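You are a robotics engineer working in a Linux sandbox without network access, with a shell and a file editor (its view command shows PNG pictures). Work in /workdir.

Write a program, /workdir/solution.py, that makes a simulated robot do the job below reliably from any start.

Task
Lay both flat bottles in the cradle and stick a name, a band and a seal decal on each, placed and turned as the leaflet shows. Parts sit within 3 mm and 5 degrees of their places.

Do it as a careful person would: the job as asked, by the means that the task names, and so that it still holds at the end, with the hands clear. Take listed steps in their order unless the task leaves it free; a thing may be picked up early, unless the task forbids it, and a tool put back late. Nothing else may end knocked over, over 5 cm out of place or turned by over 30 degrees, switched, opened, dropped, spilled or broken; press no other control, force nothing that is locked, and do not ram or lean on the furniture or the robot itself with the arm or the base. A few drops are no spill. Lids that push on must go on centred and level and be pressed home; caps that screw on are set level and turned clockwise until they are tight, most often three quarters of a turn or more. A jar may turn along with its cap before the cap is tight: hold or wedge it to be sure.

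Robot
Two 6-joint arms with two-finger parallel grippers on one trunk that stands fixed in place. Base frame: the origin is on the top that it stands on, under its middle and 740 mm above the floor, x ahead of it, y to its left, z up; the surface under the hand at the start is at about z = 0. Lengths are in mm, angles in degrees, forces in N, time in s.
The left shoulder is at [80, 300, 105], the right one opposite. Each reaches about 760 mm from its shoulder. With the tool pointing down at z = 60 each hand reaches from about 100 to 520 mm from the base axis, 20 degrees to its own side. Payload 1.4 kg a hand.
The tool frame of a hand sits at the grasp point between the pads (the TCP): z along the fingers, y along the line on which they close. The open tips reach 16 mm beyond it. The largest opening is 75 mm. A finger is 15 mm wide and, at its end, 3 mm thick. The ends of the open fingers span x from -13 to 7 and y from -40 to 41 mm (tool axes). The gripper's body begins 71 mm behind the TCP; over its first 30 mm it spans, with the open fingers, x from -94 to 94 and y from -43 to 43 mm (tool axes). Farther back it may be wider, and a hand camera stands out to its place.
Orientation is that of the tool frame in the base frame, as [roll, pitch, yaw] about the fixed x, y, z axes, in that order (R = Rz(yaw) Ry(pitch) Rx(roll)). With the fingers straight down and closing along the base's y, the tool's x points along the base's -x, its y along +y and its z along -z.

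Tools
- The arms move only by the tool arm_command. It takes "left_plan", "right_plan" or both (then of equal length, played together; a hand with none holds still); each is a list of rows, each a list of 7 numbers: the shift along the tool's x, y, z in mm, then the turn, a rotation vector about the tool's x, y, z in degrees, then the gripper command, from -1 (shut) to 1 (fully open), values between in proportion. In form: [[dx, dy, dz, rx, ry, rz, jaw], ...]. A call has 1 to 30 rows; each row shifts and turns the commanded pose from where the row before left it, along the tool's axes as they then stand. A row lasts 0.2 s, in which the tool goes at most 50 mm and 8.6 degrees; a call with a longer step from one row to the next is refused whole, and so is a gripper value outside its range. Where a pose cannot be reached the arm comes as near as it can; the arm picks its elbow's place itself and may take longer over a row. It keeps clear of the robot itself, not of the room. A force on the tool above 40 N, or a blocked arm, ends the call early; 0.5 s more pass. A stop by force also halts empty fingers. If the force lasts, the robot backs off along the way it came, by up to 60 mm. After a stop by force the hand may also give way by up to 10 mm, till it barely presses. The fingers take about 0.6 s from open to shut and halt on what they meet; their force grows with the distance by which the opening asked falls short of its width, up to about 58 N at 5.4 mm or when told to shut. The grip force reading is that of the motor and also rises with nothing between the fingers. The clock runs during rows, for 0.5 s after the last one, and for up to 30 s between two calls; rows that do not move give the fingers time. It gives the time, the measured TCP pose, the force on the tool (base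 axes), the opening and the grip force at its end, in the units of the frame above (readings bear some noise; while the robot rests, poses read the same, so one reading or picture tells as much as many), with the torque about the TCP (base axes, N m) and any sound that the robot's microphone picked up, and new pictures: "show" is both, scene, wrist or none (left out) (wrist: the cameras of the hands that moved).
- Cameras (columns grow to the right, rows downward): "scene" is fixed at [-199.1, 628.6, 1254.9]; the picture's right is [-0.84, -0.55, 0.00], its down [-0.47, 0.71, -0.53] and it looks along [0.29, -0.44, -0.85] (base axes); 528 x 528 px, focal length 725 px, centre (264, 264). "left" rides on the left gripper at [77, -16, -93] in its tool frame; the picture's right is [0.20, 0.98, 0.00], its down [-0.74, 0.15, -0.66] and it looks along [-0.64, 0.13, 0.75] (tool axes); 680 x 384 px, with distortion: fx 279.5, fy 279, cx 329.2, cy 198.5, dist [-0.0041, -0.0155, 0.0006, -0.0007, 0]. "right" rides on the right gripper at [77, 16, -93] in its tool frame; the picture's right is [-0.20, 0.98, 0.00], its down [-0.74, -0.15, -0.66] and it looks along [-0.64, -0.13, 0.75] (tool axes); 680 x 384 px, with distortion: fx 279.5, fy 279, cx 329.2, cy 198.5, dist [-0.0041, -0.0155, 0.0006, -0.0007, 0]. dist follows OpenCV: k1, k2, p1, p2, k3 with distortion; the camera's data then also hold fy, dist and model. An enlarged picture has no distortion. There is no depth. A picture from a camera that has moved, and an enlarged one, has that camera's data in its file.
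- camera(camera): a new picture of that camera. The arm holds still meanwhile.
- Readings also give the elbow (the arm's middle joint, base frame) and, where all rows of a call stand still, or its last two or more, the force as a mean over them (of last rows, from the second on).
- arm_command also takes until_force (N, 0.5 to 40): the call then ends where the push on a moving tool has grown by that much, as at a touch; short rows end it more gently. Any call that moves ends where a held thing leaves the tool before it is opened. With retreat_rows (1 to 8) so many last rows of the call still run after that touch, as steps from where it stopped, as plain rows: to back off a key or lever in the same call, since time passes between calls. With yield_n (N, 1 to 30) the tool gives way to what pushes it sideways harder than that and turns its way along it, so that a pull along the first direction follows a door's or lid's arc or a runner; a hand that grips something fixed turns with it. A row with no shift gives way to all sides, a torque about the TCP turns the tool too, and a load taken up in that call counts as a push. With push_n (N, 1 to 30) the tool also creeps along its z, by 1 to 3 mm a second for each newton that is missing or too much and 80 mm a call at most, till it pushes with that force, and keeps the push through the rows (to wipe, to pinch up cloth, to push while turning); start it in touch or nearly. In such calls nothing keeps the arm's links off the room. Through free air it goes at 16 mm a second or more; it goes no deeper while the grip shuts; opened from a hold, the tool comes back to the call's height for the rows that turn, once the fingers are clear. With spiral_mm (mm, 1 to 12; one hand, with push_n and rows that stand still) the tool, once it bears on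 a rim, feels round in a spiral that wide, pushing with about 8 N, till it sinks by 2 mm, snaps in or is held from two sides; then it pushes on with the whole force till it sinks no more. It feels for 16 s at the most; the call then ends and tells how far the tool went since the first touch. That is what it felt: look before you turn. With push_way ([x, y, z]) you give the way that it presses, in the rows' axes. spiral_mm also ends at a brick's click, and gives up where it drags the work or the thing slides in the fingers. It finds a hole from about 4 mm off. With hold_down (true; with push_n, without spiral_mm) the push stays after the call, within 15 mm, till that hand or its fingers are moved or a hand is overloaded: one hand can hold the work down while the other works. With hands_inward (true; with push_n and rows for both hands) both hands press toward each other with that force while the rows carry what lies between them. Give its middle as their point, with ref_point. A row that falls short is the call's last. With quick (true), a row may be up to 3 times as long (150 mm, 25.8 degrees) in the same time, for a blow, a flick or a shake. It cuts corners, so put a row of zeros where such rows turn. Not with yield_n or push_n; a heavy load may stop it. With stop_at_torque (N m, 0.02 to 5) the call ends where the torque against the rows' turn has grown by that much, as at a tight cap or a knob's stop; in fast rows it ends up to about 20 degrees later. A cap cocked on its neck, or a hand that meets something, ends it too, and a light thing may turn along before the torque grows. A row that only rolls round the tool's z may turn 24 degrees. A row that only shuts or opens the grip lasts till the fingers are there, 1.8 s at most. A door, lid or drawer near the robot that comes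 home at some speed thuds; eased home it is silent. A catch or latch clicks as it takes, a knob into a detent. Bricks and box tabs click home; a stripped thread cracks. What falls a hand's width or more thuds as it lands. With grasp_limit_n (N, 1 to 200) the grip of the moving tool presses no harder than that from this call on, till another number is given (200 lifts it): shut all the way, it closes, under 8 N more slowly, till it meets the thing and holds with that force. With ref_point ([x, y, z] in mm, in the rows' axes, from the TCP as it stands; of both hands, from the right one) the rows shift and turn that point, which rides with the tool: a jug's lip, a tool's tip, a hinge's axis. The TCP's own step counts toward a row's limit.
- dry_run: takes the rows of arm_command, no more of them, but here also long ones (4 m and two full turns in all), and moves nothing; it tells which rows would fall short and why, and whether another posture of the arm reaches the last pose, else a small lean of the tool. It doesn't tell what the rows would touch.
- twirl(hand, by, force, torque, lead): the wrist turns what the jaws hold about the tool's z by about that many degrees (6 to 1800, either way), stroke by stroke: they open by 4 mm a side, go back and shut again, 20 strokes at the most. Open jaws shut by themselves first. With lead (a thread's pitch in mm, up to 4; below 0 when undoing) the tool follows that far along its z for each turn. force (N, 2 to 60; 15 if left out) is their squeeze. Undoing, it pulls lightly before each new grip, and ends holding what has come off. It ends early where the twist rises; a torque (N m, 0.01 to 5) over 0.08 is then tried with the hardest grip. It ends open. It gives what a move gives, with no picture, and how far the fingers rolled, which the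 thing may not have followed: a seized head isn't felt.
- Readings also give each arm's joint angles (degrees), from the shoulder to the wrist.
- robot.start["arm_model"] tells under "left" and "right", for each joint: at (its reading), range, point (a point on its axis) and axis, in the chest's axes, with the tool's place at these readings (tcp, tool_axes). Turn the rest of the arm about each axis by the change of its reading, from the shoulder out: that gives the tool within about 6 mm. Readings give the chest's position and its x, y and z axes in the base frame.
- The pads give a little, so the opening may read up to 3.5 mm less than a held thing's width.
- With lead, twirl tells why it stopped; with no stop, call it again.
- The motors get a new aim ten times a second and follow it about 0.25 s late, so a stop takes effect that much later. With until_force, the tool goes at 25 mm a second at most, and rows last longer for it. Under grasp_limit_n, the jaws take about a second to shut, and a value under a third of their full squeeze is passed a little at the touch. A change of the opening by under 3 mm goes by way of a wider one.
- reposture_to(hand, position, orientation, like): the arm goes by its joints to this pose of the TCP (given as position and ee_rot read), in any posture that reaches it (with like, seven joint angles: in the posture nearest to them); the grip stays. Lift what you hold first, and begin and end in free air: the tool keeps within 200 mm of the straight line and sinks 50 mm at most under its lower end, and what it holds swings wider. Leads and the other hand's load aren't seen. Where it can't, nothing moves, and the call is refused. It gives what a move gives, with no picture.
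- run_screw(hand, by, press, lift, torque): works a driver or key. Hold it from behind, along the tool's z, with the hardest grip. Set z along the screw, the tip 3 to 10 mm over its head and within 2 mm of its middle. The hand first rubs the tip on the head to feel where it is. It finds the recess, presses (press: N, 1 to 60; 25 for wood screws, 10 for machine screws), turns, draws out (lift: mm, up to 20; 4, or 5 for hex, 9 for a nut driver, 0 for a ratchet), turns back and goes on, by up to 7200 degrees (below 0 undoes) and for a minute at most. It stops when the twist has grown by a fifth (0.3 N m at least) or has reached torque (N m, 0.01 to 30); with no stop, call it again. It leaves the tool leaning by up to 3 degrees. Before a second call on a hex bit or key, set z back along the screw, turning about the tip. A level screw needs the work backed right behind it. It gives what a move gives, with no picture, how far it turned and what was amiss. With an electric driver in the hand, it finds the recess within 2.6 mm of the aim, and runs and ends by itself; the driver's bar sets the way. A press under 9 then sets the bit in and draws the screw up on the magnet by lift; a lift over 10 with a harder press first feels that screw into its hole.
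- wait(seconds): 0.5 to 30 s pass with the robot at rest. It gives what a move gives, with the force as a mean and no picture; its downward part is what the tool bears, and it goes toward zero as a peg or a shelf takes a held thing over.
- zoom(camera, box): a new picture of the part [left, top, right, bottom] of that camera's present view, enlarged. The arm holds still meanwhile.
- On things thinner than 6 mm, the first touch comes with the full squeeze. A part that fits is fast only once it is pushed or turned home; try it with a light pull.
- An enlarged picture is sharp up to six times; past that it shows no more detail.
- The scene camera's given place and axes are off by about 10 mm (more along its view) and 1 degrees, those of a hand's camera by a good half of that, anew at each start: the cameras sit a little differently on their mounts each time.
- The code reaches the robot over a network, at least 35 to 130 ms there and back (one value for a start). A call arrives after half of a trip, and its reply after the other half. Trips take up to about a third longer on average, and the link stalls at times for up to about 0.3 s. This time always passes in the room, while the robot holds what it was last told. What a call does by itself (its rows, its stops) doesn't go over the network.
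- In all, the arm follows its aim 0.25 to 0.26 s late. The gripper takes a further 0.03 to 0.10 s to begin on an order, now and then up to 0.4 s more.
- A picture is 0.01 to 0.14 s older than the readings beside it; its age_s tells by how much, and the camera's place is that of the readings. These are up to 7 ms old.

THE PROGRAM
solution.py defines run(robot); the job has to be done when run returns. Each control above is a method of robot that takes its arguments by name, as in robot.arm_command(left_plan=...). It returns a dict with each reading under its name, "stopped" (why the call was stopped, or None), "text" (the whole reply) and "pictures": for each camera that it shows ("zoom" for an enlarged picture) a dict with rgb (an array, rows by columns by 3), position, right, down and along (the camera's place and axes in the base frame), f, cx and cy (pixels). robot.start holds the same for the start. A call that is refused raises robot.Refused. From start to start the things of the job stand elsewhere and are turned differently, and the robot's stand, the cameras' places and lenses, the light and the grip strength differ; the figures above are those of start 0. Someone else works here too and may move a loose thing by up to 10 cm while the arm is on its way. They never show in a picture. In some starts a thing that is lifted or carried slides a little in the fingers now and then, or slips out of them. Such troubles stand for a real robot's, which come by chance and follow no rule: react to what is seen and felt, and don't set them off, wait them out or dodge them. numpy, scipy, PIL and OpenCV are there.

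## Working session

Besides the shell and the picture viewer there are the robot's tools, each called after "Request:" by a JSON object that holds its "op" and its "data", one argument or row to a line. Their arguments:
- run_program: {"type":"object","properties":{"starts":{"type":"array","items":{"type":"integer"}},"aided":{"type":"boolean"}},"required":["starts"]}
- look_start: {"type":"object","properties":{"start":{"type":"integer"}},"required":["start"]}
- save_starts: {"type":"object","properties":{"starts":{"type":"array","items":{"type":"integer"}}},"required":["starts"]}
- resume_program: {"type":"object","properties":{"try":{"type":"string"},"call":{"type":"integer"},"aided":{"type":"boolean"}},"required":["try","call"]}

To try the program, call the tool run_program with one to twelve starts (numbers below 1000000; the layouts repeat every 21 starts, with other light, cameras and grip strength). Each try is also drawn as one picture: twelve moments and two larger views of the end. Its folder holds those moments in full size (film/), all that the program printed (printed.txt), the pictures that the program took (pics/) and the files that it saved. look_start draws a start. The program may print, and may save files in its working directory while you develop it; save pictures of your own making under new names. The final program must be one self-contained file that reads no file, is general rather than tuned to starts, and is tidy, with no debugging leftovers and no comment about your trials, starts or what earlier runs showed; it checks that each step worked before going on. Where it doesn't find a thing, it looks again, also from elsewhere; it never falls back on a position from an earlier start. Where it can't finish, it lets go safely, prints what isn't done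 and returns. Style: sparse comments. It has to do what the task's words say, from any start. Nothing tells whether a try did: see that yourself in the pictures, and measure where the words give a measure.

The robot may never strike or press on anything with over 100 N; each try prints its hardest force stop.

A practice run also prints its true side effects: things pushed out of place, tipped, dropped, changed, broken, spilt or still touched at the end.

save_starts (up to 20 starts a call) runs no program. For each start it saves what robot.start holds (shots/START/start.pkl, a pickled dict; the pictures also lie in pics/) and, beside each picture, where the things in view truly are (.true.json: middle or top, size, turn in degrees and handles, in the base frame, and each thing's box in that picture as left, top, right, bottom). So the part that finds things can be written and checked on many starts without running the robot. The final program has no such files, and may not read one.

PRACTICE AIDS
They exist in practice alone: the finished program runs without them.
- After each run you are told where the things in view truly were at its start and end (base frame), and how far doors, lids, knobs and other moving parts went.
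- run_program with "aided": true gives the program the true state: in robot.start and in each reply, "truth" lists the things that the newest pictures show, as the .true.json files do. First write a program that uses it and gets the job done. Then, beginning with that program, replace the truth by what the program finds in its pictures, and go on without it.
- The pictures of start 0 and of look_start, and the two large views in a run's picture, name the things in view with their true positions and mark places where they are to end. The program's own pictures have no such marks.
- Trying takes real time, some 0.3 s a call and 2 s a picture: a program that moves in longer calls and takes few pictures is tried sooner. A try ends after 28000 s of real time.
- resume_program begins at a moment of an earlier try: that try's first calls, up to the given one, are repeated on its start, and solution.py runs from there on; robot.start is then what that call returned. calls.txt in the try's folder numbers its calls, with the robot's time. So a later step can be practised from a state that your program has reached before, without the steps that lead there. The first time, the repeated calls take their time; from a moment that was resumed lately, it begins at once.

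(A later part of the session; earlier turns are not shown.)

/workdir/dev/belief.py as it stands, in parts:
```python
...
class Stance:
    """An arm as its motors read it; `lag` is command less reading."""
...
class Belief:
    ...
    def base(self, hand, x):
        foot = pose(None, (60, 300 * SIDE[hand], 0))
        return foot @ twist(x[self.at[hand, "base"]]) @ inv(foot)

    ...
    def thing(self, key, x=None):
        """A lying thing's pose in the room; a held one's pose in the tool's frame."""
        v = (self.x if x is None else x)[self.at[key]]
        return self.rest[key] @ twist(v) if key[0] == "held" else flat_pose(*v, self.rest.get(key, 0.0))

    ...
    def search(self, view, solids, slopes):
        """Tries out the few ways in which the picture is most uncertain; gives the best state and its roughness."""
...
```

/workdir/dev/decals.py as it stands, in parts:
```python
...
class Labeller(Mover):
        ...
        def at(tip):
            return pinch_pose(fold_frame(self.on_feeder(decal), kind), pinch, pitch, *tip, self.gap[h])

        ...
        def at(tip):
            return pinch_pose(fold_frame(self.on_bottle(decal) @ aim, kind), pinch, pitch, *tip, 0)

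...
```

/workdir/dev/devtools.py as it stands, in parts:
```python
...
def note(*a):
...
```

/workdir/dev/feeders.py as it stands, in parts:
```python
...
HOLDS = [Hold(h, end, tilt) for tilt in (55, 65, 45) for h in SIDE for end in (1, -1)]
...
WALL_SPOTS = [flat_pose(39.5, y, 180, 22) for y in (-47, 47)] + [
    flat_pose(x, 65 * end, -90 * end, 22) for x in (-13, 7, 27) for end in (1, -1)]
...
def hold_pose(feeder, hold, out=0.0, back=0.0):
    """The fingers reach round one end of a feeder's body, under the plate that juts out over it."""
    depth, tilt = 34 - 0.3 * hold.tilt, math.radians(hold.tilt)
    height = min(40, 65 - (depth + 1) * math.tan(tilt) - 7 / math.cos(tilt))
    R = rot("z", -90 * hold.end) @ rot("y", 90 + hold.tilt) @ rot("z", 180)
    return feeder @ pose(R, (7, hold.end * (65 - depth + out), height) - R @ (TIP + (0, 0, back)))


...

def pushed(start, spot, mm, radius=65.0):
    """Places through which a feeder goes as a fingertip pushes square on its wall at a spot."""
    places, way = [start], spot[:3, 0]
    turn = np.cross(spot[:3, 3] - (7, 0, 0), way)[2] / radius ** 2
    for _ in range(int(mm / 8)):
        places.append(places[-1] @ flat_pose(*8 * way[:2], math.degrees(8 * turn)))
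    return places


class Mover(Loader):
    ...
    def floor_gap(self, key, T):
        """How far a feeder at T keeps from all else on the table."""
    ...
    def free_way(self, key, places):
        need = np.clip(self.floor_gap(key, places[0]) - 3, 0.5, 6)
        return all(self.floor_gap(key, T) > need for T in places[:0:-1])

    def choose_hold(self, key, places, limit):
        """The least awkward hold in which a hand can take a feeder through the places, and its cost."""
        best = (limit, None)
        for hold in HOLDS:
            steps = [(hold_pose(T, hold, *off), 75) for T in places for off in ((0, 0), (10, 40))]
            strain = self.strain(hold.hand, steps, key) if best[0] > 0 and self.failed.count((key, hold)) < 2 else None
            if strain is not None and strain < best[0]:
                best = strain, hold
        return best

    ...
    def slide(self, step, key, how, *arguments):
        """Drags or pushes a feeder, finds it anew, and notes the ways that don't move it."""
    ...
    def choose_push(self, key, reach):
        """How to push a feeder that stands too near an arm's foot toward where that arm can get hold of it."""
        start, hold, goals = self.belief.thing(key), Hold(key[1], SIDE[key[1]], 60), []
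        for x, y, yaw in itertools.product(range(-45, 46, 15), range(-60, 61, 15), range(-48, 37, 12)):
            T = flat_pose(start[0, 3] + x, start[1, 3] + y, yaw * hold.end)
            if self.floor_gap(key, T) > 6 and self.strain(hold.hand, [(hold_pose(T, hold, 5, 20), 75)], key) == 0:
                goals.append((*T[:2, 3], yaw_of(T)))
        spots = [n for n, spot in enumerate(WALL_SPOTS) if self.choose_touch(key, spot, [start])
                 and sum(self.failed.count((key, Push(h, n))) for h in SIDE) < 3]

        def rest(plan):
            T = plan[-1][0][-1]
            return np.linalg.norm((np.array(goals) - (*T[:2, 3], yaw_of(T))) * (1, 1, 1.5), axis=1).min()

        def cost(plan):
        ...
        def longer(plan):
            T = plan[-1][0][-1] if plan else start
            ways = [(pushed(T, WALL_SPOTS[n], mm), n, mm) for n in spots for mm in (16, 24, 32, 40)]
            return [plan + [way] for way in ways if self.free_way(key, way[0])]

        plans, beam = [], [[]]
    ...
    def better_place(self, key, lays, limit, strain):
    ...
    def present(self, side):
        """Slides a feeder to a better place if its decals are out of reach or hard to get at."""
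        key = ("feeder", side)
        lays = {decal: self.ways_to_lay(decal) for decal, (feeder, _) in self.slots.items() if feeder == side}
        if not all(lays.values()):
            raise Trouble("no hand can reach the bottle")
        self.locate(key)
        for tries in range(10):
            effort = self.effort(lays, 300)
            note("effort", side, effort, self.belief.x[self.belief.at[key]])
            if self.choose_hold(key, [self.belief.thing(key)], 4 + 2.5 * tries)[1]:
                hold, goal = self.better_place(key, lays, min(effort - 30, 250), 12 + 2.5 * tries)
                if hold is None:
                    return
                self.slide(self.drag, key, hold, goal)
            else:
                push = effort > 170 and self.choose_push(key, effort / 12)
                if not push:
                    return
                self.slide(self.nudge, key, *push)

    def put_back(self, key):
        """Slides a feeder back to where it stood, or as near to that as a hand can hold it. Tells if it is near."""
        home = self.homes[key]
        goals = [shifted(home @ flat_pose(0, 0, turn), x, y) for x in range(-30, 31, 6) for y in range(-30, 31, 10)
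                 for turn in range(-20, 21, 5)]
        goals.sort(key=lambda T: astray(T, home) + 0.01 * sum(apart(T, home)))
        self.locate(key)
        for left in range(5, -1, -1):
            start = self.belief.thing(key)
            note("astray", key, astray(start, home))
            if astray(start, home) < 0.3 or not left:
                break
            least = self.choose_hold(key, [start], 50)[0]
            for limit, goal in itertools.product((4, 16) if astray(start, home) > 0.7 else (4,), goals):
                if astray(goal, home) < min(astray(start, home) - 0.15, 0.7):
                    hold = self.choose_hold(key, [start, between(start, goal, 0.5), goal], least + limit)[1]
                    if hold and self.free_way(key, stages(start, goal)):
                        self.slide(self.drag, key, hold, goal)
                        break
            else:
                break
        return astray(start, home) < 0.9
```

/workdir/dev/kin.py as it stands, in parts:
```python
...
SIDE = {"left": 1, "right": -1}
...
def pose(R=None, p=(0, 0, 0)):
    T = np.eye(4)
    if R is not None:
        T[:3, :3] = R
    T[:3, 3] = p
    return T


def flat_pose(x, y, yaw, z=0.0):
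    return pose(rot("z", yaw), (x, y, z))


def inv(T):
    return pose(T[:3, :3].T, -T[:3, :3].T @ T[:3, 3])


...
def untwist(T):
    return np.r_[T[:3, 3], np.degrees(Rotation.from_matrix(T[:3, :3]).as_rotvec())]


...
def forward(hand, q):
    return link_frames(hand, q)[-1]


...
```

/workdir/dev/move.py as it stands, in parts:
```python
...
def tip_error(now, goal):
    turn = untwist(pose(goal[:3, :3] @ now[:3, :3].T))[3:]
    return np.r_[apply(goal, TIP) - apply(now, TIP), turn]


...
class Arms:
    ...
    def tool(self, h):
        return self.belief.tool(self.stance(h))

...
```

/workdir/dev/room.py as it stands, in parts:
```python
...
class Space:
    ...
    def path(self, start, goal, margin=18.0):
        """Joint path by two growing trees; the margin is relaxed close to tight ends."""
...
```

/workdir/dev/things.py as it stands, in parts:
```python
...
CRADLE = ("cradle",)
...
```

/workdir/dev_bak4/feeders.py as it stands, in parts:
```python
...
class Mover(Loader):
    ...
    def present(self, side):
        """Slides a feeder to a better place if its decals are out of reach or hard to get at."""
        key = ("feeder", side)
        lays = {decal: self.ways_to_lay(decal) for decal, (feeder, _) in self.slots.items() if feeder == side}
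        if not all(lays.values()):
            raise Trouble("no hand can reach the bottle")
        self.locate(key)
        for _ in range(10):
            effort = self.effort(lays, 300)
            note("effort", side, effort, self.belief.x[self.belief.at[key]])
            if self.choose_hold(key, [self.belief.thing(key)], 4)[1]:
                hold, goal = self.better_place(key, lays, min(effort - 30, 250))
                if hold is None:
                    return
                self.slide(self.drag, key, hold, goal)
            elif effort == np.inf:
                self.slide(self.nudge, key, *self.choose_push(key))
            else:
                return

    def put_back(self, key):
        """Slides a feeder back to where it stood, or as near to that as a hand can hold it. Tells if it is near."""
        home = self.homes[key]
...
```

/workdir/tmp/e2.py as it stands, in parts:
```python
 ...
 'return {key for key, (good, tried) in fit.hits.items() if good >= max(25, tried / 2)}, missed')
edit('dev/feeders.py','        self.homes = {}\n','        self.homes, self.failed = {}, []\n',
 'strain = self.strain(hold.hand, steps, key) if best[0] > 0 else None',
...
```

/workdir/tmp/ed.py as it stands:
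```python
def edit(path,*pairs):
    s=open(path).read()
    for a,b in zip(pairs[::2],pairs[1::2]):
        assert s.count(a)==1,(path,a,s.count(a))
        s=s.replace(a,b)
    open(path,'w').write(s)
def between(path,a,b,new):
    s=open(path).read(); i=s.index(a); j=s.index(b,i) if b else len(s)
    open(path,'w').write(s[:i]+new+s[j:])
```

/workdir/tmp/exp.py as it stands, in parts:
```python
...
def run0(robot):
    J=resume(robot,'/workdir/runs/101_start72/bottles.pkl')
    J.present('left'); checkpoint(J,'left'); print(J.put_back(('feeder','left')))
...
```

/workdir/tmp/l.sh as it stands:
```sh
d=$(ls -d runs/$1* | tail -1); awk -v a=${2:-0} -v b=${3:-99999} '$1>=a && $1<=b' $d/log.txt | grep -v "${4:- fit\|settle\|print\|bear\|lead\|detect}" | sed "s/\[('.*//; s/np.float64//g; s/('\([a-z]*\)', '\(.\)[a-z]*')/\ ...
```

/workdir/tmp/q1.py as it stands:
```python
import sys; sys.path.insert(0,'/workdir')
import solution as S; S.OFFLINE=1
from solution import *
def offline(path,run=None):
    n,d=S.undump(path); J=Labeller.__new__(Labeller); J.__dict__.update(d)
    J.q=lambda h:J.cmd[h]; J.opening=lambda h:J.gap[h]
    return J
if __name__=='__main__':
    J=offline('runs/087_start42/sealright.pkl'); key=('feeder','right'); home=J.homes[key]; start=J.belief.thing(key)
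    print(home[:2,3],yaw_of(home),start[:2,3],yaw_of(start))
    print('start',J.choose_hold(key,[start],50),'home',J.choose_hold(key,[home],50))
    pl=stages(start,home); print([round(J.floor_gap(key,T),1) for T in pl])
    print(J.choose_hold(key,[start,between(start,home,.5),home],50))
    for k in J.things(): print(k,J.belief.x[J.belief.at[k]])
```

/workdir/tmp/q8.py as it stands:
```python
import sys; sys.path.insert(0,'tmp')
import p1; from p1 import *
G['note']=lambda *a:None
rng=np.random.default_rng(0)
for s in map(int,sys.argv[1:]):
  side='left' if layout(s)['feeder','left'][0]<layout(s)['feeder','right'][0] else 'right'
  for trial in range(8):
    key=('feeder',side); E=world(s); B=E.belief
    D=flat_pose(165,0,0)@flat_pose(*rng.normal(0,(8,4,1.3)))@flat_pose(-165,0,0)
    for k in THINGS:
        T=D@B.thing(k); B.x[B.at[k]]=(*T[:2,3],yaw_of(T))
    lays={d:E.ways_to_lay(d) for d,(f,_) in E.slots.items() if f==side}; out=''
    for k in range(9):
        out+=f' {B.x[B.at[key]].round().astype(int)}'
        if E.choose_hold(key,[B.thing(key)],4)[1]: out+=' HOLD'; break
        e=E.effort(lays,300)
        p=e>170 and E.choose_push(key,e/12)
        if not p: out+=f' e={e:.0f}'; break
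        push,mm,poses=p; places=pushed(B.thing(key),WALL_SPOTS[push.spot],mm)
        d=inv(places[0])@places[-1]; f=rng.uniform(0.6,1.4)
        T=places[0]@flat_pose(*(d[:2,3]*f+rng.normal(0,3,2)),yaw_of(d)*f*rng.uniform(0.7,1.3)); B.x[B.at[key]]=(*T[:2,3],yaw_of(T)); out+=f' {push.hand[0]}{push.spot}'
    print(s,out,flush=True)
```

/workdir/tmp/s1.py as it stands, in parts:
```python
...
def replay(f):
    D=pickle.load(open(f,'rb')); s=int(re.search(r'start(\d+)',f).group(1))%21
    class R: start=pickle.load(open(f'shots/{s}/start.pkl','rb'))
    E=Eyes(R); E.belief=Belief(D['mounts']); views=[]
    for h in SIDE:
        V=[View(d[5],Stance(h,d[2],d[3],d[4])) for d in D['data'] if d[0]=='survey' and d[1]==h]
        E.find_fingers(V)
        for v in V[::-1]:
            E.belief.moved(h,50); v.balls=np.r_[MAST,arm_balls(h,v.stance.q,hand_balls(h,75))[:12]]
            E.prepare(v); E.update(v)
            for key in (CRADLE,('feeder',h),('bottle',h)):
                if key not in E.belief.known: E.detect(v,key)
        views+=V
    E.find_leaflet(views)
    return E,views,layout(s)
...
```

```bash
cd /workdir && sh tmp/l.sh 105 0 999 ' fit\|settle\|print\|bear\|detect\|try\|lead' | head -70
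```

```text
142 effort left inf [144.82 181.57 0.39]
142 nudge left [27. 65.] 32 [143.22 149.64] -8.28573002660318
150 push 0 -9 0 [-1. 9.] 2.5 [-0.1, -0.2, 1.1] [-0.1 -0. -0. 0.3]
151 push 1 -2 0 [-2. 2.] 4.0 [1.1, 4.4, 0.3] [-2.8 2. -0.4 -0.2]
152 push 2 -2 0 [-3. 2.] 4.0 [1.6, 6.3, 1.9] [-1.4 0.6 -0.4 0.2]
153 push 3 -2 0 [-3. 1.] 5.5 [2.2, 8.9, 2.7] [-1.6 0.5 -0.1 0.2]
154 push 4 -2 0 [-3. 1.] 7.0 [1.9, 9.3, 2.8] [-1.6 0.5 -0.2 -0. ]
155 push 5 -1 0 [-3. 1.] 8.5 [0.4, 12.4, 1.9] [-1.5 0.5 -0.4 0. ]
156 push 6 -1 0 [-3. 1.] 10.0 [2.9, 10.6, 1.6] [-1.8 0.5 -0.3 -0. ]
157 push 7 -1 0 [-4. 0.] 11.5 [1.4, 14.4, 3.7] [-1.9 0.5 -0.2 -0. ]
158 push 8 -1 0 [-4. 0.] 13.0 [2.0, 14.1, 0.9] [-1.9 0.6 -0.3 -0. ]
159 push 9 1 0 [-4. -2.] 14.5 [1.5, 13.7, -0.8] [-2.8 1.1 -0.3 -0.1]
160 push 10 14 1 [-5. -6.] 16.0 [2.0, 11.0, -0.8] [-6.8 4.2 -0.4 -2.8]
161 push 11 30 3 [-11. -4.] 16.0 [2.3, 11.4, -0.4] [-8.5 5.6 -1. -5.4]
162 push 12 43 4 [-16. -9.] 16.0 [0.7, 10.0, -0.7] [-7.2 5.2 -0.9 -3.1]
163 conveyed [129.71 139.26 -5.54] 
168 slid Push(hand='left', spot=6) [43.82 6.83] [141.58 137.87 -6.43] 
168 effort left inf [141.58 137.87 -6.43]
168 nudge right [ 7. -65.] 16 [143.37 153.77] -6.431755049899244
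176 push 0 -8 0 [-2. -8.] 2.5 [0.5, -0.6, 0.3] [-0.7 -0.1 -0. -0.2]
177 push 1 3 0 [-2. 3.] 4.0 [0.3, -4.2, -1.9] [-3.9 -2.6 0. -0.3]
178 push 2 3 0 [-3. 3.] 4.0 [-1.0, -7.3, -0.1] [-4.9 -1.1 -0.2 -0.1]
179 push 3 3 0 [-3. 3.] 5.5 [0.5, -8.7, -1.6] [-5.2 -1. -0.3 -0. ]
180 push 4 3 0 [-3. 3.] 7.0 [-1.9, -10.7, -0.5] [-5. -0.9 -0.5 0. ]
181 push 5 4 0 [-3. 4.] 8.5 [-0.4, -10.8, -1.1] [-5.7 -1.1 -0.5 0. ]
182 push 6 4 0 [-4. 4.] 10.0 [-1.8, -13.5, -2.0] [-5.5 -1.1 -0.6 0.1]
183 push 7 11 1 [-5. 3.] 11.5 [-0.5, -11.8, -1.7] [-7.5 -2.6 -0.5 0. ]
184 push 8 15 2 [-6. -0.] 11.5 [-0.7, -13.0, -2.8] [-8.2 -2. -0.5 0.3]
185 push 9 19 2 [-6. 3.] 11.5 [0.0, -11.7, -2.5] [-8.7 -2. -0.5 0.4]
186 conveyed [139.52 154.29 -6.83] 
191 slid Push(hand='right', spot=5) [14.39 0.51] [141.64 152.26 -6.94] 
191 effort left inf [141.64 152.26 -6.94]
191 nudge right [-13. -65.] 24 [145.44 175.94] -13.449247811654656
198 push 0 -7 0 [-2. -8.] 2.5 [-0.3, -0.1, 0.4] [-1. 0.1 -0.1 0.2]
199 push 1 2 0 [-1. 2.] 4.0 [-0.9, -4.7, -1.8] [-4.2 -2.2 -0.1 -0. ]
200 push 2 1 0 [-2. 1.] 4.0 [-1.1, -7.8, -1.4] [-4.7 -0.8 -0.4 0.1]
201 push 3 2 0 [-2. 1.] 5.5 [-0.7, -8.5, -0.4] [-4.8 -0.6 -0.5 0.2]
202 push 4 2 0 [-2. 2.] 7.0 [-0.3, -8.0, -2.2] [-5.5 -0.8 -0.6 0.3]
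203 push 5 3 0 [-2. 3.] 8.5 [-1.8, -11.1, -2.9] [-5.7 -0.9 -0.6 0.4]
204 push 6 4 0 [-2. 3.] 10.0 [-1.1, -13.1, -2.5] [-6.1 -0.9 -0.6 0.6]
205 push 7 11 1 [0. 2.] 11.5 [-1.1, -12.4, -3.6] [-8.1 -2.6 -0.2 -1.8]
206 push 8 13 1 [0. 4.] 11.5 [-2.5, -15.1, -1.1] [-9. -1.8 -0.3 -0.2]
207 push 9 21 2 [1. 3.] 13.0 [-3.2, -15.2, -0.5] [-10.5 -2.7 -0.2 -2.4]
208 push 10 26 3 [ 1. -0.] 13.0 [-2.6, -14.9, -0.9] [-12.8 -2.6 -0.2 -2.6]
209 conveyed [144.93 173.3 -10.83] 
214 slid Push(hand='right', spot=3) [19.6 3.2] [145.18 171.54 -10.14] 
214 effort left inf [145.18 171.54 -10.14]
214 nudge left [27. 65.] 24 [140.07 148.1 ] -16.649481316822946
223 push 0 -8 0 [1. 8.] 2.5 [1.2, 0.3, 0.9] [-0.3 0. 0. 0.2]
224 push 1 -3 0 [-2. 3.] 4.0 [1.1, 3.5, -0.5] [-2.7 1.4 -0.5 0.2]
225 push 2 -2 0 [-1. 2.] 4.0 [1.6, 6.4, 0.6] [-1.7 0.4 -0.2 -0.2]
226 push 3 -2 0 [-2. 2.] 5.5 [2.9, 7.1, 0.6] [-0.9 0.1 -0.3 0.2]
227 push 4 -2 0 [-2. 2.] 7.0 [3.1, 9.1, -0.7] [-1.2 0.1 -0.4 -0.1]
228 push 5 -1 0 [-3. 1.] 8.5 [2.4, 10.4, -0.4] [-1.1 0.2 -0.4 0.1]
229 push 6 -1 0 [-3. 1.] 10.0 [2.1, 10.9, 0.3] [-1. 0.2 -0.5 -0.2]
230 push 7 -2 0 [-3. 1.] 11.5 [4.4, 12.0, 0.9] [-1.2 0.2 -0.5 -0.3]
231 push 8 0 0 [-5. -0.] 13.0 [4.0, 12.8, 0.3] [-1.1 0.5 -0.6 -0.3]
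232 push 9 4 0 [-6. -4.] 14.5 [3.4, 12.3, -1.0] [-1.9 1.4 -0.6 -0.3]
233 push 10 9 1 [-7. 0.] 14.5 [3.5, 13.2, -0.8] [-2.2 1.9 -0.8 -2.5]
234 push 11 16 2 [-10. 2.] 14.5 [3.2, 13.1, 0.6] [-3.8 2.7 -0.8 -2.8]
235 push 12 25 3 [-15. 2.] 14.5 [3.4, 10.3, -0.7] [-4.8 3.5 -1.2 -2.9]
236 push 13 35 3 [-19. -8.] 14.5 [4.4, 12.2, 0.3] [-5.4 3.9 -1.4 -0.6]
237 conveyed [121.73 140.06 -16.26] 
242 slid Push(hand='left', spot=6) [38.23 5.51] [135.35 134.6 -15.65] 
242 effort left inf [135.35 134.6 -15.65]
242 better place 26.334275520816405 Hold(hand='left', end=1, tilt=65) (array([270. , 184.6]), -36.0)
276 conveyed [265.42 185.74 -37.15] 
282 slid Hold(hand='left', end=1, tilt=65) [137.52 21.38] [263.33 184.91 -37.03] 
282 effort left 12.849338192786393 [263.33 184.91 -37.03]
282 better place -17.15066180721361 None False
```

```bash
cd /workdir && sh tmp/l.sh 105 283 999 ' fit\|settle\|print\|bear\|detect\|try\|lead' | head; python - <<'E'
import sys; sys.path.insert(0,'tmp')
from ed import *
f='dev/feeders.py'
edit(f,'def pushed(start, spot, mm, radius=65.0):','def pushed(start, spot, mm):','/ radius ** 2','/ (63 + 23 * abs(way[1])) ** 2')
E
(python tmp/q8.py 9 3 > tmp/o1.txt &  python tmp/q8.py 8 11 > tmp/o2.txt; wait); cat tmp/o1.txt tmp/o2.txt
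```

```text
283 CHECKPOINT left 283 t 461.0
285 astray feeder-l 2.373846322772306
308 stopped: 1 (row 1: the arm would meet the robot's body; short by 5.0 mm and 1.0 degrees) right_position: [241.7, -517.4
310 conveyed [172.14 172.32 -16.76] 
312 TROUBLE the feeder doesn't slide
320 slid Hold(hand='left', end=1, tilt=65) [91.59 20.42] [172.71 172.38 -16.6 ] 
320 astray feeder-l 0.5880007531288488
9  [157 180  -1] l6 [155 162  -4] r3 [155 186 -10] l6 [143 163 -14] l6 [138 151 -15] r3 [143 170 -18] r3 [162 211 -27] HOLD
9  [151 179  -2] l6 [148 142  -8] l0 [117 149 -36] HOLD
9  [170 187  -4] l6 [172 162  -8] l0 [156 171 -18] r3 [163 186 -22] HOLD
9  [163 176  -1] l6 [163 141  -5] l0 [138 151 -21] r3 [144 168 -23] r5 [144 184 -23] r3 [157 217 -29] HOLD
9  [154 185  -2] l6 [152 151  -7] l0 [112 163 -26] e=inf
9  [162 178   0] l6 [167 157  -4] l0 [153 160 -18] r3 [160 192 -24] HOLD
9  [154 177  -1] l6 [151 146  -6] l0 [130 152 -22] r0 [116 155 -35] r3 [126 165 -37] HOLD
9  [172 181  -4] l6 [165 136 -11] l0 [145 137 -21] HOLD
3  [178 168   9] l6 [185 151   5] r5 [184 173   5] l0 [165 173 -11] r5 [167 195 -11] r3 [170 220 -14] HOLD
3  [163 164   9] l6 [158 150   6] l0 [124 158 -22] r3 [128 179 -24] l6 [121 165 -27] l6 [108 142 -32] e=inf
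3  [160 162   9] l6 [165 143   5] r7 [161 164   8] l6 [158 143   5] l0 [133 150 -12] r3 [135 166 -14] l6 [127 153 -16] r3 [141 172 -19] r3 [151 200 -23] r3
3  [182 163   8] l0 [165 165 -10] r3 [171 186 -14] HOLD
3  [185 162   8] l0 [157 159 -13] r3 [163 194 -21] HOLD
3  [172 150   8] l6 [172 136   6] l0 [123 139 -39] HOLD
3  [172 158   9] r3 [170 197   2] l6 [168 158  -3] l6 [164 136  -6] l0 [142 142 -24] HOLD
3  [177 157   8] l6 [183 133   4] r7 [181 156   8] l0 [146 160 -16] r3 [154 189 -21] l4 [147 178 -21] r3 [157 213 -27] HOLD
8  [ 161 -209    2] r7 [ 158 -183    6] l2 [ 158 -206    9] r7 [ 147 -189   13] r7 [ 142 -173   15] l2 [ 144 -183   18] r7 [ 141 -165   21] l2 [ 148 -186   25] l4 [ 153 -198   25] HOLD
8  [ 159 -211    1] r7 [ 161 -161    8] l2 [ 171 -202   17] HOLD
8  [ 177 -200    3] r7 [ 175 -164   11] HOLD
8  [ 164 -213    2] r7 [ 166 -201    3] r7 [ 160 -174    7] l2 [ 164 -203   13] l4 [ 164 -232   13] r7 [ 153 -198   20] l2 [ 172 -237   26] HOLD
8  [ 157 -210    1] r7 [ 151 -171    5] l2 [ 152 -194    8] r7 [ 146 -166   12] l2 [ 157 -210   19] r7 [ 153 -195   20] l2 [ 170 -228   24] HOLD
8  [ 164 -217    2] r7 [ 162 -180    7] l2 [ 166 -218   12] r7 [ 162 -188   17] l2 [ 162 -202   18] r7 [ 158 -191   20] l2 [ 162 -210   23] HOLD
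8  [ 172 -208    2] r7 [ 174 -187    8] r1 [ 164 -187   13] l4 [ 174 -232   13] HOLD
8  [ 149 -204    1] r7 [ 146 -179    4] r7 [ 145 -159    7] l2 [ 150 -183   10] r7 [ 151 -163   13] l2 [ 163 -186   17] r7 [ 159 -164   21] HOLD
11  [ 198 -188   -8] l2 [ 194 -221   -2] l2 [ 193 -234    0] HOLD
11  [ 193 -177   -9] r1 [ 162 -179    9] l2 [ 164 -193   12] l4 [ 168 -219   12] r7 [ 155 -185   16] r7 [ 158 -168   18] HOLD
11  [ 190 -184   -7] r1 [ 182 -186    5] l2 [ 186 -205    7] HOLD
11  [ 188 -171   -9] r1 [ 147 -170   15] l2 [ 160 -205   22] HOLD
11  [ 181 -187  -11] l2 [ 179 -231   -6] r7 [ 178 -185    4] l2 [ 178 -200    6] l2 [ 181 -221   10] HOLD
11  [ 193 -188   -9] r1 [ 165 -189   16] l2 [ 175 -227   21] HOLD
11  [ 212 -186  -10] r1 [ 189 -186    8] HOLD
11  [ 184 -185  -11] r1 [ 153 -181   15] r7 [ 144 -161   19] l2 [ 154 -198   27] HOLD
```

```bash
cd /workdir && python - <<'E'
import sys; sys.path.insert(0,'tmp')
from ed import *
f='dev/feeders.py'
between(f,"        for tries in range(10):\n            effort","    def put_back(",'''        for _ in range(10):
            effort = self.effort(lays, 300)
            strain, hold = self.choose_hold(key, [self.belief.thing(key)], 70)
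            note("effort", side, effort, strain, self.belief.x[self.belief.at[key]])
            push = strain > 15 and effort > 170 and self.choose_push(key, effort / 12)
            if push:
                self.slide(self.nudge, key, *push)
                continue
            if hold:
                hold, goal = self.better_place(key, lays, min(effort - 30 - 4 * strain, 250), strain + 12)
            if hold is None:
                return
            self.slide(self.drag, key, hold, goal)

''')
edit(f,'''            if self.floor_gap(key, T) > 6 and self.strain(hold.hand, [(hold_pose(T, hold, 5, 20), 75)], key) == 0:
''','''            steps = [(hold_pose(T, hold, *off), 75) for off in ((0, 0), (10, 40))]
            if self.floor_gap(key, T) > 6 and (self.strain(hold.hand, steps, key) or 99) < 7:
''')
edit('tmp/q8.py',"E.choose_hold(key,[B.thing(key)],4)[1]","E.choose_hold(key,[B.thing(key)],15)[1]","f=rng.uniform(0.6,1.4)","f=rng.uniform(0.75,1.35)","out+=f' e={e:.0f}'","out+=f' e={e:.0f} {E.choose_hold(key,[B.thing(key)],70)[0]:.0f}'")
edit(f,"(self.strain(hold.hand, steps, key) or 99) < 7","self.strain(hold.hand, steps, key, limit=7)")
edit(f,'''            steps = [(hold_pose(T, hold, *off), 75) for off in ((0, 0), (10, 40))]
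            if self.floor_gap(key, T) > 6 and self.strain(hold.hand, steps, key, limit=7):
''','''            if self.floor_gap(key, T) > 6 and self.choose_hold(key, [T], 7, [hold])[1]:
''','def choose_hold(self, key, places, limit):','def choose_hold(self, key, places, limit, holds=HOLDS):','for hold in HOLDS:','for hold in holds:')
E
(python tmp/q8.py 9 3 > tmp/o1.txt &  python tmp/q8.py 8 11 > tmp/o2.txt; wait); cat tmp/o1.txt tmp/o2.txt | sed 's/  */ /g'
```

```text
9 [157 180 -1] l6 [155 157 -5] l0 [124 159 -28] HOLD
9 [160 172 -2] l6 [155 132 -8] l0 [137 137 -20] HOLD
9 [150 182 -1] l6 [146 148 -6] l0 [125 151 -16] r3 [131 170 -19] l6 [128 154 -22] r0 [119 161 -32] HOLD
9 [148 186 1] l6 [152 162 -3] l0 [133 160 -14] r3 [139 172 -16] l6 [130 155 -19] r0 [117 165 -32] r3 [120 182 -35] HOLD
9 [160 178 0] l6 [157 159 -3] l0 [133 161 -20] r3 [148 208 -25] HOLD
9 [162 178 0] l6 [167 164 -2] l6 [170 151 -5] r3 [167 169 -8] HOLD
9 [154 177 -1] l6 [150 137 -8] l0 [136 139 -17] r3 [152 176 -25] HOLD
9 [160 184 0] l6 [161 142 -6] l0 [128 144 -28] HOLD
3 [174 159 8] l0 [138 165 -19] l6 [136 147 -23] HOLD
3 [183 165 10] l0 [153 164 -10] r3 [156 181 -13] l6 [149 152 -18] HOLD
3 [174 157 9] l0 [133 151 -25] HOLD
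3 [173 161 9] l0 [123 163 -23] e=inf 70
3 [184 167 10] l0 [156 166 -16] HOLD
3 [170 157 10] l0 [134 157 -17] l6 [129 143 -19] r5 [139 159 -19] l6 [132 151 -21] r3 [142 164 -23] HOLD
3 [174 165 8] l6 [171 149 6] l0 [138 152 -20] HOLD
3 [160 162 11] l6 [170 145 8] l5 [169 164 8] l6 [179 153 6] l0 [161 151 -10] HOLD
8 [ 161 -209 2] r7 [ 157 -177 7] l2 [ 158 -200 10] r7 [ 146 -179 15] r7 [ 141 -167 16] l2 [ 150 -193 22] HOLD
8 [ 160 -204 1] r7 [ 154 -152 10] r1 [ 118 -164 39] HOLD
8 [ 156 -206 0] r7 [ 157 -161 7] l2 [ 165 -188 11] HOLD
8 [ 164 -202 4] r7 [ 165 -175 7] r5 [ 165 -159 7] r5 [ 166 -146 7] r0 [ 146 -142 -4] e=inf 70
8 [ 167 -209 3] r7 [ 164 -163 12] HOLD
8 [ 160 -204 0] r7 [ 159 -156 9] l2 [ 170 -197 15] HOLD
8 [ 157 -210 1] r7 [ 151 -171 5] l2 [ 150 -185 7] r7 [ 147 -167 10] l2 [ 156 -210 16] HOLD
8 [ 150 -206 2] r7 [ 144 -167 9] l2 [ 149 -186 11] r7 [ 146 -168 14] l2 [ 148 -184 16] r7 [ 146 -166 19] HOLD
11 [ 195 -189 -9] l2 [ 187 -216 -5] l2 [ 183 -244 0] HOLD
11 [ 210 -182 -8] HOLD
11 [ 196 -180 -12] l2 [ 190 -219 -4] HOLD
11 [ 197 -182 -9] l2 [ 191 -224 -5] HOLD
11 [ 189 -183 -10] r1 [ 157 -185 6] r7 [ 151 -169 10] l2 [ 156 -199 16] HOLD
11 [ 188 -184 -11] r1 [ 160 -178 16] HOLD
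11 [ 205 -181 -8] HOLD
11 [ 198 -188 -8] l2 [ 195 -203 -5] HOLD
```

```bash
cd /workdir && python - <<'E'
import sys; sys.path.insert(0,'tmp')
from ed import *
edit('dev/feeders.py','range(-48, 37, 12)):\n            T = flat_pose(start','range(-48, 13, 12)):\n            T = flat_pose(start',
'''            ways = [(pushed(T, WALL_SPOTS[n], mm), n, mm) for n in spots for mm in (16, 24, 32, 40)]
            return [plan + [way] for way in ways if self.free_way(key, way[0])]
''','''            ways = [(pushed(T, WALL_SPOTS[n], mm + 8), n, mm) for n in spots for mm in (8, 16, 24, 32)]
            return [plan + [(places[:-1], n, mm)] for places, n, mm in ways if self.free_way(key, places)]
''')
E
cat > tmp/q11.py <<'E'
import sys; sys.path.insert(0,'tmp')
from q1 import *
import glob,re,os
best={}
for f in sorted(glob.glob('runs/*/*.pkl')):
    if os.path.basename(f) in ('bottles.pkl','sealright.pkl'):
        s=int(re.search(r'start(\d+)',f).group(1)); best[s]=f
rows=[]
for s,f in best.items():
    try: B=offline(f).belief; C=B.thing(CRADLE)
    except Exception as e: continue
    y0=min((-60,-10,40),key=lambda y:abs(y-C[1,3])); G=flat_pose(165,y0,0)@inv(C); out=''
    for h in SIDE:
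        foot=pose(None,(60,300*SIDE[h],0)); v=untwist(inv(foot)@G@B.base(h,B.x)@foot); b=B.x[B.at[h,'joint']].copy()
        yaw=v[5]-SIDE[h]*b[0]
        q0=np.array([0.5 if h=='left' else 11.9,25.4,75,80.5,89.5,0.7 if h=='left' else 11.7])
        T=G@B.tool(Stance(h,q0)); e=tip_error(forward(h,q0),T); e[:3]=T[:3,3]-forward(h,q0)[:3,3]
        rows.append(np.r_[SIDE[h],v[:5],yaw,b[1:],e,B.x[B.at[h,'sag']]]); out+=f' | t{v[:3].round()} r{np.r_[v[3:5],yaw].round(1)} b{b[1:].round(1)} e{e.round()}'
    print(s,out.replace('  ',' '))
R=np.array(rows); np.save('tmp/errs.npy',R); print(R.mean(0)); print(R.std(0))
E
python tmp/q11.py | cut -c1-230
```

```text
4  | t[ 6. 1. -2.] r[-0.1 -1.7 -0.3] b[ 0.4 0.5 -0.2 0.7 3.3] e[ 0. -1. 0. 1. -0. 3.] | t[-7. -7. -2.] r[-0.4 -1.2 -0.4] b[-0.3 0.2 -2.5 -2.5 4.5] e[-2. 4. -0. 2. -2. -5.]
9  | t[20. 1. -3.] r[-0.2 -1.3 -0.2] b[0.5 0.4 3.4 0.1 2.2] e[ 0. -1. 1. 0. 4. 2.] | t[-7. 0. 0.] r[ 0.2 -0.7 0.4] b[-0.4 0.2 -2.1 0.8 1.1] e[-1. 2. -1. -0. -2. -1.]
12  | t[-0. 1. -1.] r[ 0. -1.1 0.3] b[ 0.  0.6 -1.1 -1.2 0.6] e[-0. -1. 0. -1. -1. 1.] | t[ 7. 4. -1.] r[ 0.1 -1.2 -0. ] b[-0.1 0.9 0.4 0.4 -2.8] e[-0. -1. 0. -1. 1. 3.]
17  | t[ 5. -1. -4.] r[ 0. -1. -0.2] b[ 0.1 -0.2 1.  1.  0.4] e[-1. 0. 0. 1. 0. 0.] | t[-24.  0. -2.] r[ 0.2 0.1 -0. ] b[-1.1 -1.2 -4.6 0.3 1.4] e[-2. 4. -0. 1. -5. -1.]
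11  | t[ 5. 1. -2.] r[ 0. -1.6 -0.1] b[ 0.5 0.3 0.2 -0.  1.3] e[ 0. -1. 0. 0. 0. 1.] | t[10. -2. -3.] r[-0.1 -0.8 -0.2] b[-0.3 -0.3 2. -0.7 1.1] e[-1. -2. 1. -0. 2. -1.]
3  | t[ 4. -0. -1.] r[ 0.2 -1.3 0.3] b[-0.3 0.8 -0.4 -1. -1.3] e[-1. -1. 1. -1. -0. -1.] | t[11. 1. -3.] r[-0. -1.4 -0.2] b[ 0.5 -0.  1.8 -0.3 -0.5] e[-0. -1. 1. -0. 2. 0.]
8  | t[ 1. -1. -2.] r[ 0. -0.8 -0. ] b[-0.4 0.6 -0.4 0.2 -0.3] e[-1. -0. 0. 0. -1. -0.] | t[-9. 6. -2.] r[ 0.4 -1.3 0.4] b[ 0. -0. -2.8 2. -1.7] e[-0. 3. -1. -1. -4. 2.]
2  | t[-6. 2. 0.] r[ 0.2 -0.8 0.6] b[-1.  1.2 -2.6 -2.  1.8] e[-1. -2. 1. -2. -3. 2.] | t[ 9. -2. -2.] r[-0.1 -0.9 -0.4] b[ 0.  0.2 1.4 -1.2 2.2] e[-0. -0. 0. 1. 2. -3.]
42  | t[12. -3. -3.] r[-0. -1.4 -0.1] b[ 0.3 0.5 2.  0.5 -1.5] e[-0. -1. 1. 0. 2. -2.] | t[-4. -2. 1.] r[-0. -1. -0.5] b[-0.1 0.5 -2.2 -1.6 2. ] e[-0. 2. 0. 2. -2. -2.]
47  | t[-2. -0. -0.] r[ 0.1 -1.6 0.1] b[ 0.8 0.6 -1.8 -0.6 -1. ] e[ 0. -1. 0. -0. -2. -1.] | t[-7. 1. 0.] r[-0.1 -0.7 0.1] b[-0.3 0.2 -2.3 0.7 1.2] e[-0. 2. -1. -0. -2. -1.]
48  | t[4. 2. 0.] r[ 0.1 -1.4 0.5] b[ 0.2 0.9 -0.5 -1.8 0.2] e[-0. -1. 0. -2. -0. 1.] | t[ 7. 2. -1.] r[ 0.1 -1.1 0.2] b[ 0.1 0.4 0.6 0.8 -0.6] e[ 0. -1. 1. -1. 0. 1.]
52  | t[16. 1. -5.] r[ 0.2 -1.  0. ] b[-0.3 0.3 3.2 -0.5 0.5] e[-1. -1. 1. -0. 3. 0.] | t[-12.  0. -0.] r[ 0.2 -0.5 0.5] b[-0.4 -0.2 -3.2 1.9 4.6] e[-0. 4. -1. -1. -4. -4.]
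54  | t[ 0. 1. -2.] r[ 0.1 -1.1 0.2] b[-0.  0.4 -0.9 -1.2 0.5] e[-0. -1. 1. -1. -1. 1.] | t[ 8. 4. -1.] r[ 0.1 -1.2 -0. ] b[-0.1 0.5 0.5 0.4 -2.7] e[ 0. -1. 0. -1. 1. 3.]
55  | t[14. -3. -4.] r[ 0.2 -1.1 0.1] b[-0.  0.7 2.6 0.1 -3.7] e[-1. 0. 1. 0. 2. -4.] | t[-3. 1. -2.] r[ 0.1 -0.8 0.4] b[-0.4 -0.2 -1.1 1.2 1.8] e[-0. 2. -1. -1. -2. -1.]
56  | t[-5. -1. -1.] r[ 0. -0.9 -0.1] b[-0.3 0.3 -1.8 0.7 1.4] e[-1. -0. -0. 1. -2. 1.] | t[ 8. 3. -2.] r[-0.1 -1.2 0. ] b[-0.1 0.9 0.9 0.4 -1.1] e[-0. -0. 0. -1. 1. 1.]
58  | t[-8. -2. -1.] r[ 0. -1.1 0.1] b[-0.2 0.5 -2.7 -0.6 -3. ] e[-0. -1. -0. -1. -3. -3.] | t[ 2. -1. -1.] r[-0. -1.3 -0.2] b[ 0.1 0.5 -0.6 -0.5 2.4] e[-1. 1. 1. 0. -1. -3.]
61  | t[ 3. 2. -2.] r[ 0.2 -0.8 0.7] b[-0.2 0.6 0.2 -2.1 -0.4] e[-1. -1. 1. -2. 0. 0.] | t[-5. -4. -0.] r[-0.4 -0.5 -0.5] b[-0.6 0. -2.2 -2.7 0.8] e[-1. 4. -0. 3. -2. -1.]
63  | t[12. -3. -3.] r[-0.1 -1.4 -0.1] b[ 0.5 0.6 1.9 0.6 -1.4] e[-0. -0. 0. 0. 2. -2.] | t[-4. -2. 1.] r[-0. -1. -0.6] b[ 0.  0.3 -2.1 -1.7 1.8] e[-0. 2. -0. 2. -1. -2.]
64  | t[14. -1. -5.] r[-0. -1.3 -0.2] b[ 0.1 0.2 2.4 -0.4 -2.9] e[-0. -1. 1. -1. 2. -3.] | t[-6. 2. -3.] r[ 0. -0.6 0.1] b[-0.6 -0.5 -1.6 1.2 2. ] e[-0. 2. 0. -1. -2. -2.]
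66  | t[ 4. -0. -1.] r[ 0.1 -1.3 0.3] b[-0.1 0.7 -0.4 -1. -1.4] e[-0. -1. 1. -1. -0. -1.] | t[11. 1. -3.] r[ 0. -1.3 -0.2] b[ 0.6 -0.1 1.8 -0.3 -0.5] e[-0. -1. 0. -0. 2. 0.]
67  | t[ 5. 1. -3.] r[ 0. -1.7 -0.2] b[ 0.2 0.5 -0.2 0.6 3.2] e[-0. -1. -0. 1. -0. 3.] | t[-6. -7. -0.] r[-0.3 -1.4 -0.4] b[-0.  0.3 -2.9 -2.5 4.5] e[-1. 4. -0. 2. -2. -5.]
70  | t[ 5. -0. -2.] r[-0. -0.9 0. ] b[0. 0.3 0.6 0.2 1.9] e[-1. -1. 0. 0. 1. 2.] | t[ 8. -2. -3.] r[ 0.1 -1.  0.4] b[-0.2 -0.1 0.9 1.  5.8] e[ 0. 0. -1. -1. 1. -5.]
71  | t[ 1. -0. -3.] r[ 0. -0.7 -0.1] b[-0.4 0. -0.1 0.2 -0.2] e[-0. -0. -0. 0. -0. -0.] | t[-10.  6. -3.] r[ 0.2 -1.2 0.3] b[ 0. -0.5 -2.7 2. -1.2] e[-1. 3. -1. -1. -4. 2.]
72  | t[20. 1. -6.] r[ 0.1 -1.2 -0.1] b[ 0.2 0.2 4.3 -0.  1.8] e[-1. -1. 2. 0. 4. 2.] | t[-8. -0. -1.] r[ 0.2 -0.8 0.3] b[-0.2 -0.3 -2.  0.9 2.3] e[-1. 2. -0. -0. -3. -2.]
74  | t[ 5. 1. -2.] r[ 0.1 -1.5 0. ] b[ 0.4 0.6 0.1 -0.  1.4] e[-1. -0. 0. 0. 0. 1.] | t[10. -2. -2.] r[-0.1 -0.7 -0.2] b[-0.2 0.4 1.8 -0.7 1.4] e[-1. -1. 1. -0. 2. -2.]
75  | t[-0. 1. -1.] r[ 0.1 -1.2 0.3] b[ 0.1 0.5 -1.1 -1.3 0.4] e[-0. -1. 0. -1. -1. 1.] | t[ 7. 4. -1.] r[ 0.2 -1.2 0. ] b[-0.  1.  0.5 0.5 -2.7] e[ 0. -1. -0. -1. 1. 3.]
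78  | t[-23.  4. -1.] r[-0.4 -1.3 0.6] b[ 0.6 -0.5 -5.3 -1.9 0.8] e[-2. 3. -0. -2. -6. 1.] | t[-15.  0. -2.] r[ 0. -0.6 -0. ] b[-0.5 -0.3 -3.5 0.5 3.2] e[-1. 4. -1. 0. -4. -3.]
80  | t[ 5. -1. -3.] r[ 0.1 -1. -0.2] b[0.1 0.3 0.6 1. 0.3] e[-0. 0. 0. 1. 0. 0.] | t[-22.  0.  1.] r[ 0.4 -0.6 -0. ] b[-0.2 -0.3 -5.5 0.1 1.8] e[-1. 5. 1. 1. -6. -2.]
[ 0.    1.2   0.15 -1.76  0.03 -1.07  0.03 -0.05  0.26 -0.51 -0.17  0.66 -0.46  0.45  0.15 -0.11 -0.63 -0.46  0.    0.06  0.02  0.43  0.68  0.37]
[1.   9.79 2.49 1.46 0.17 0.34 0.3  0.37 0.44 2.14 1.14 2.05 0.5  1.84 0.62 1.07 2.21 2.14 0.   0.01 0.05 0.14 0.15 0.06]
```

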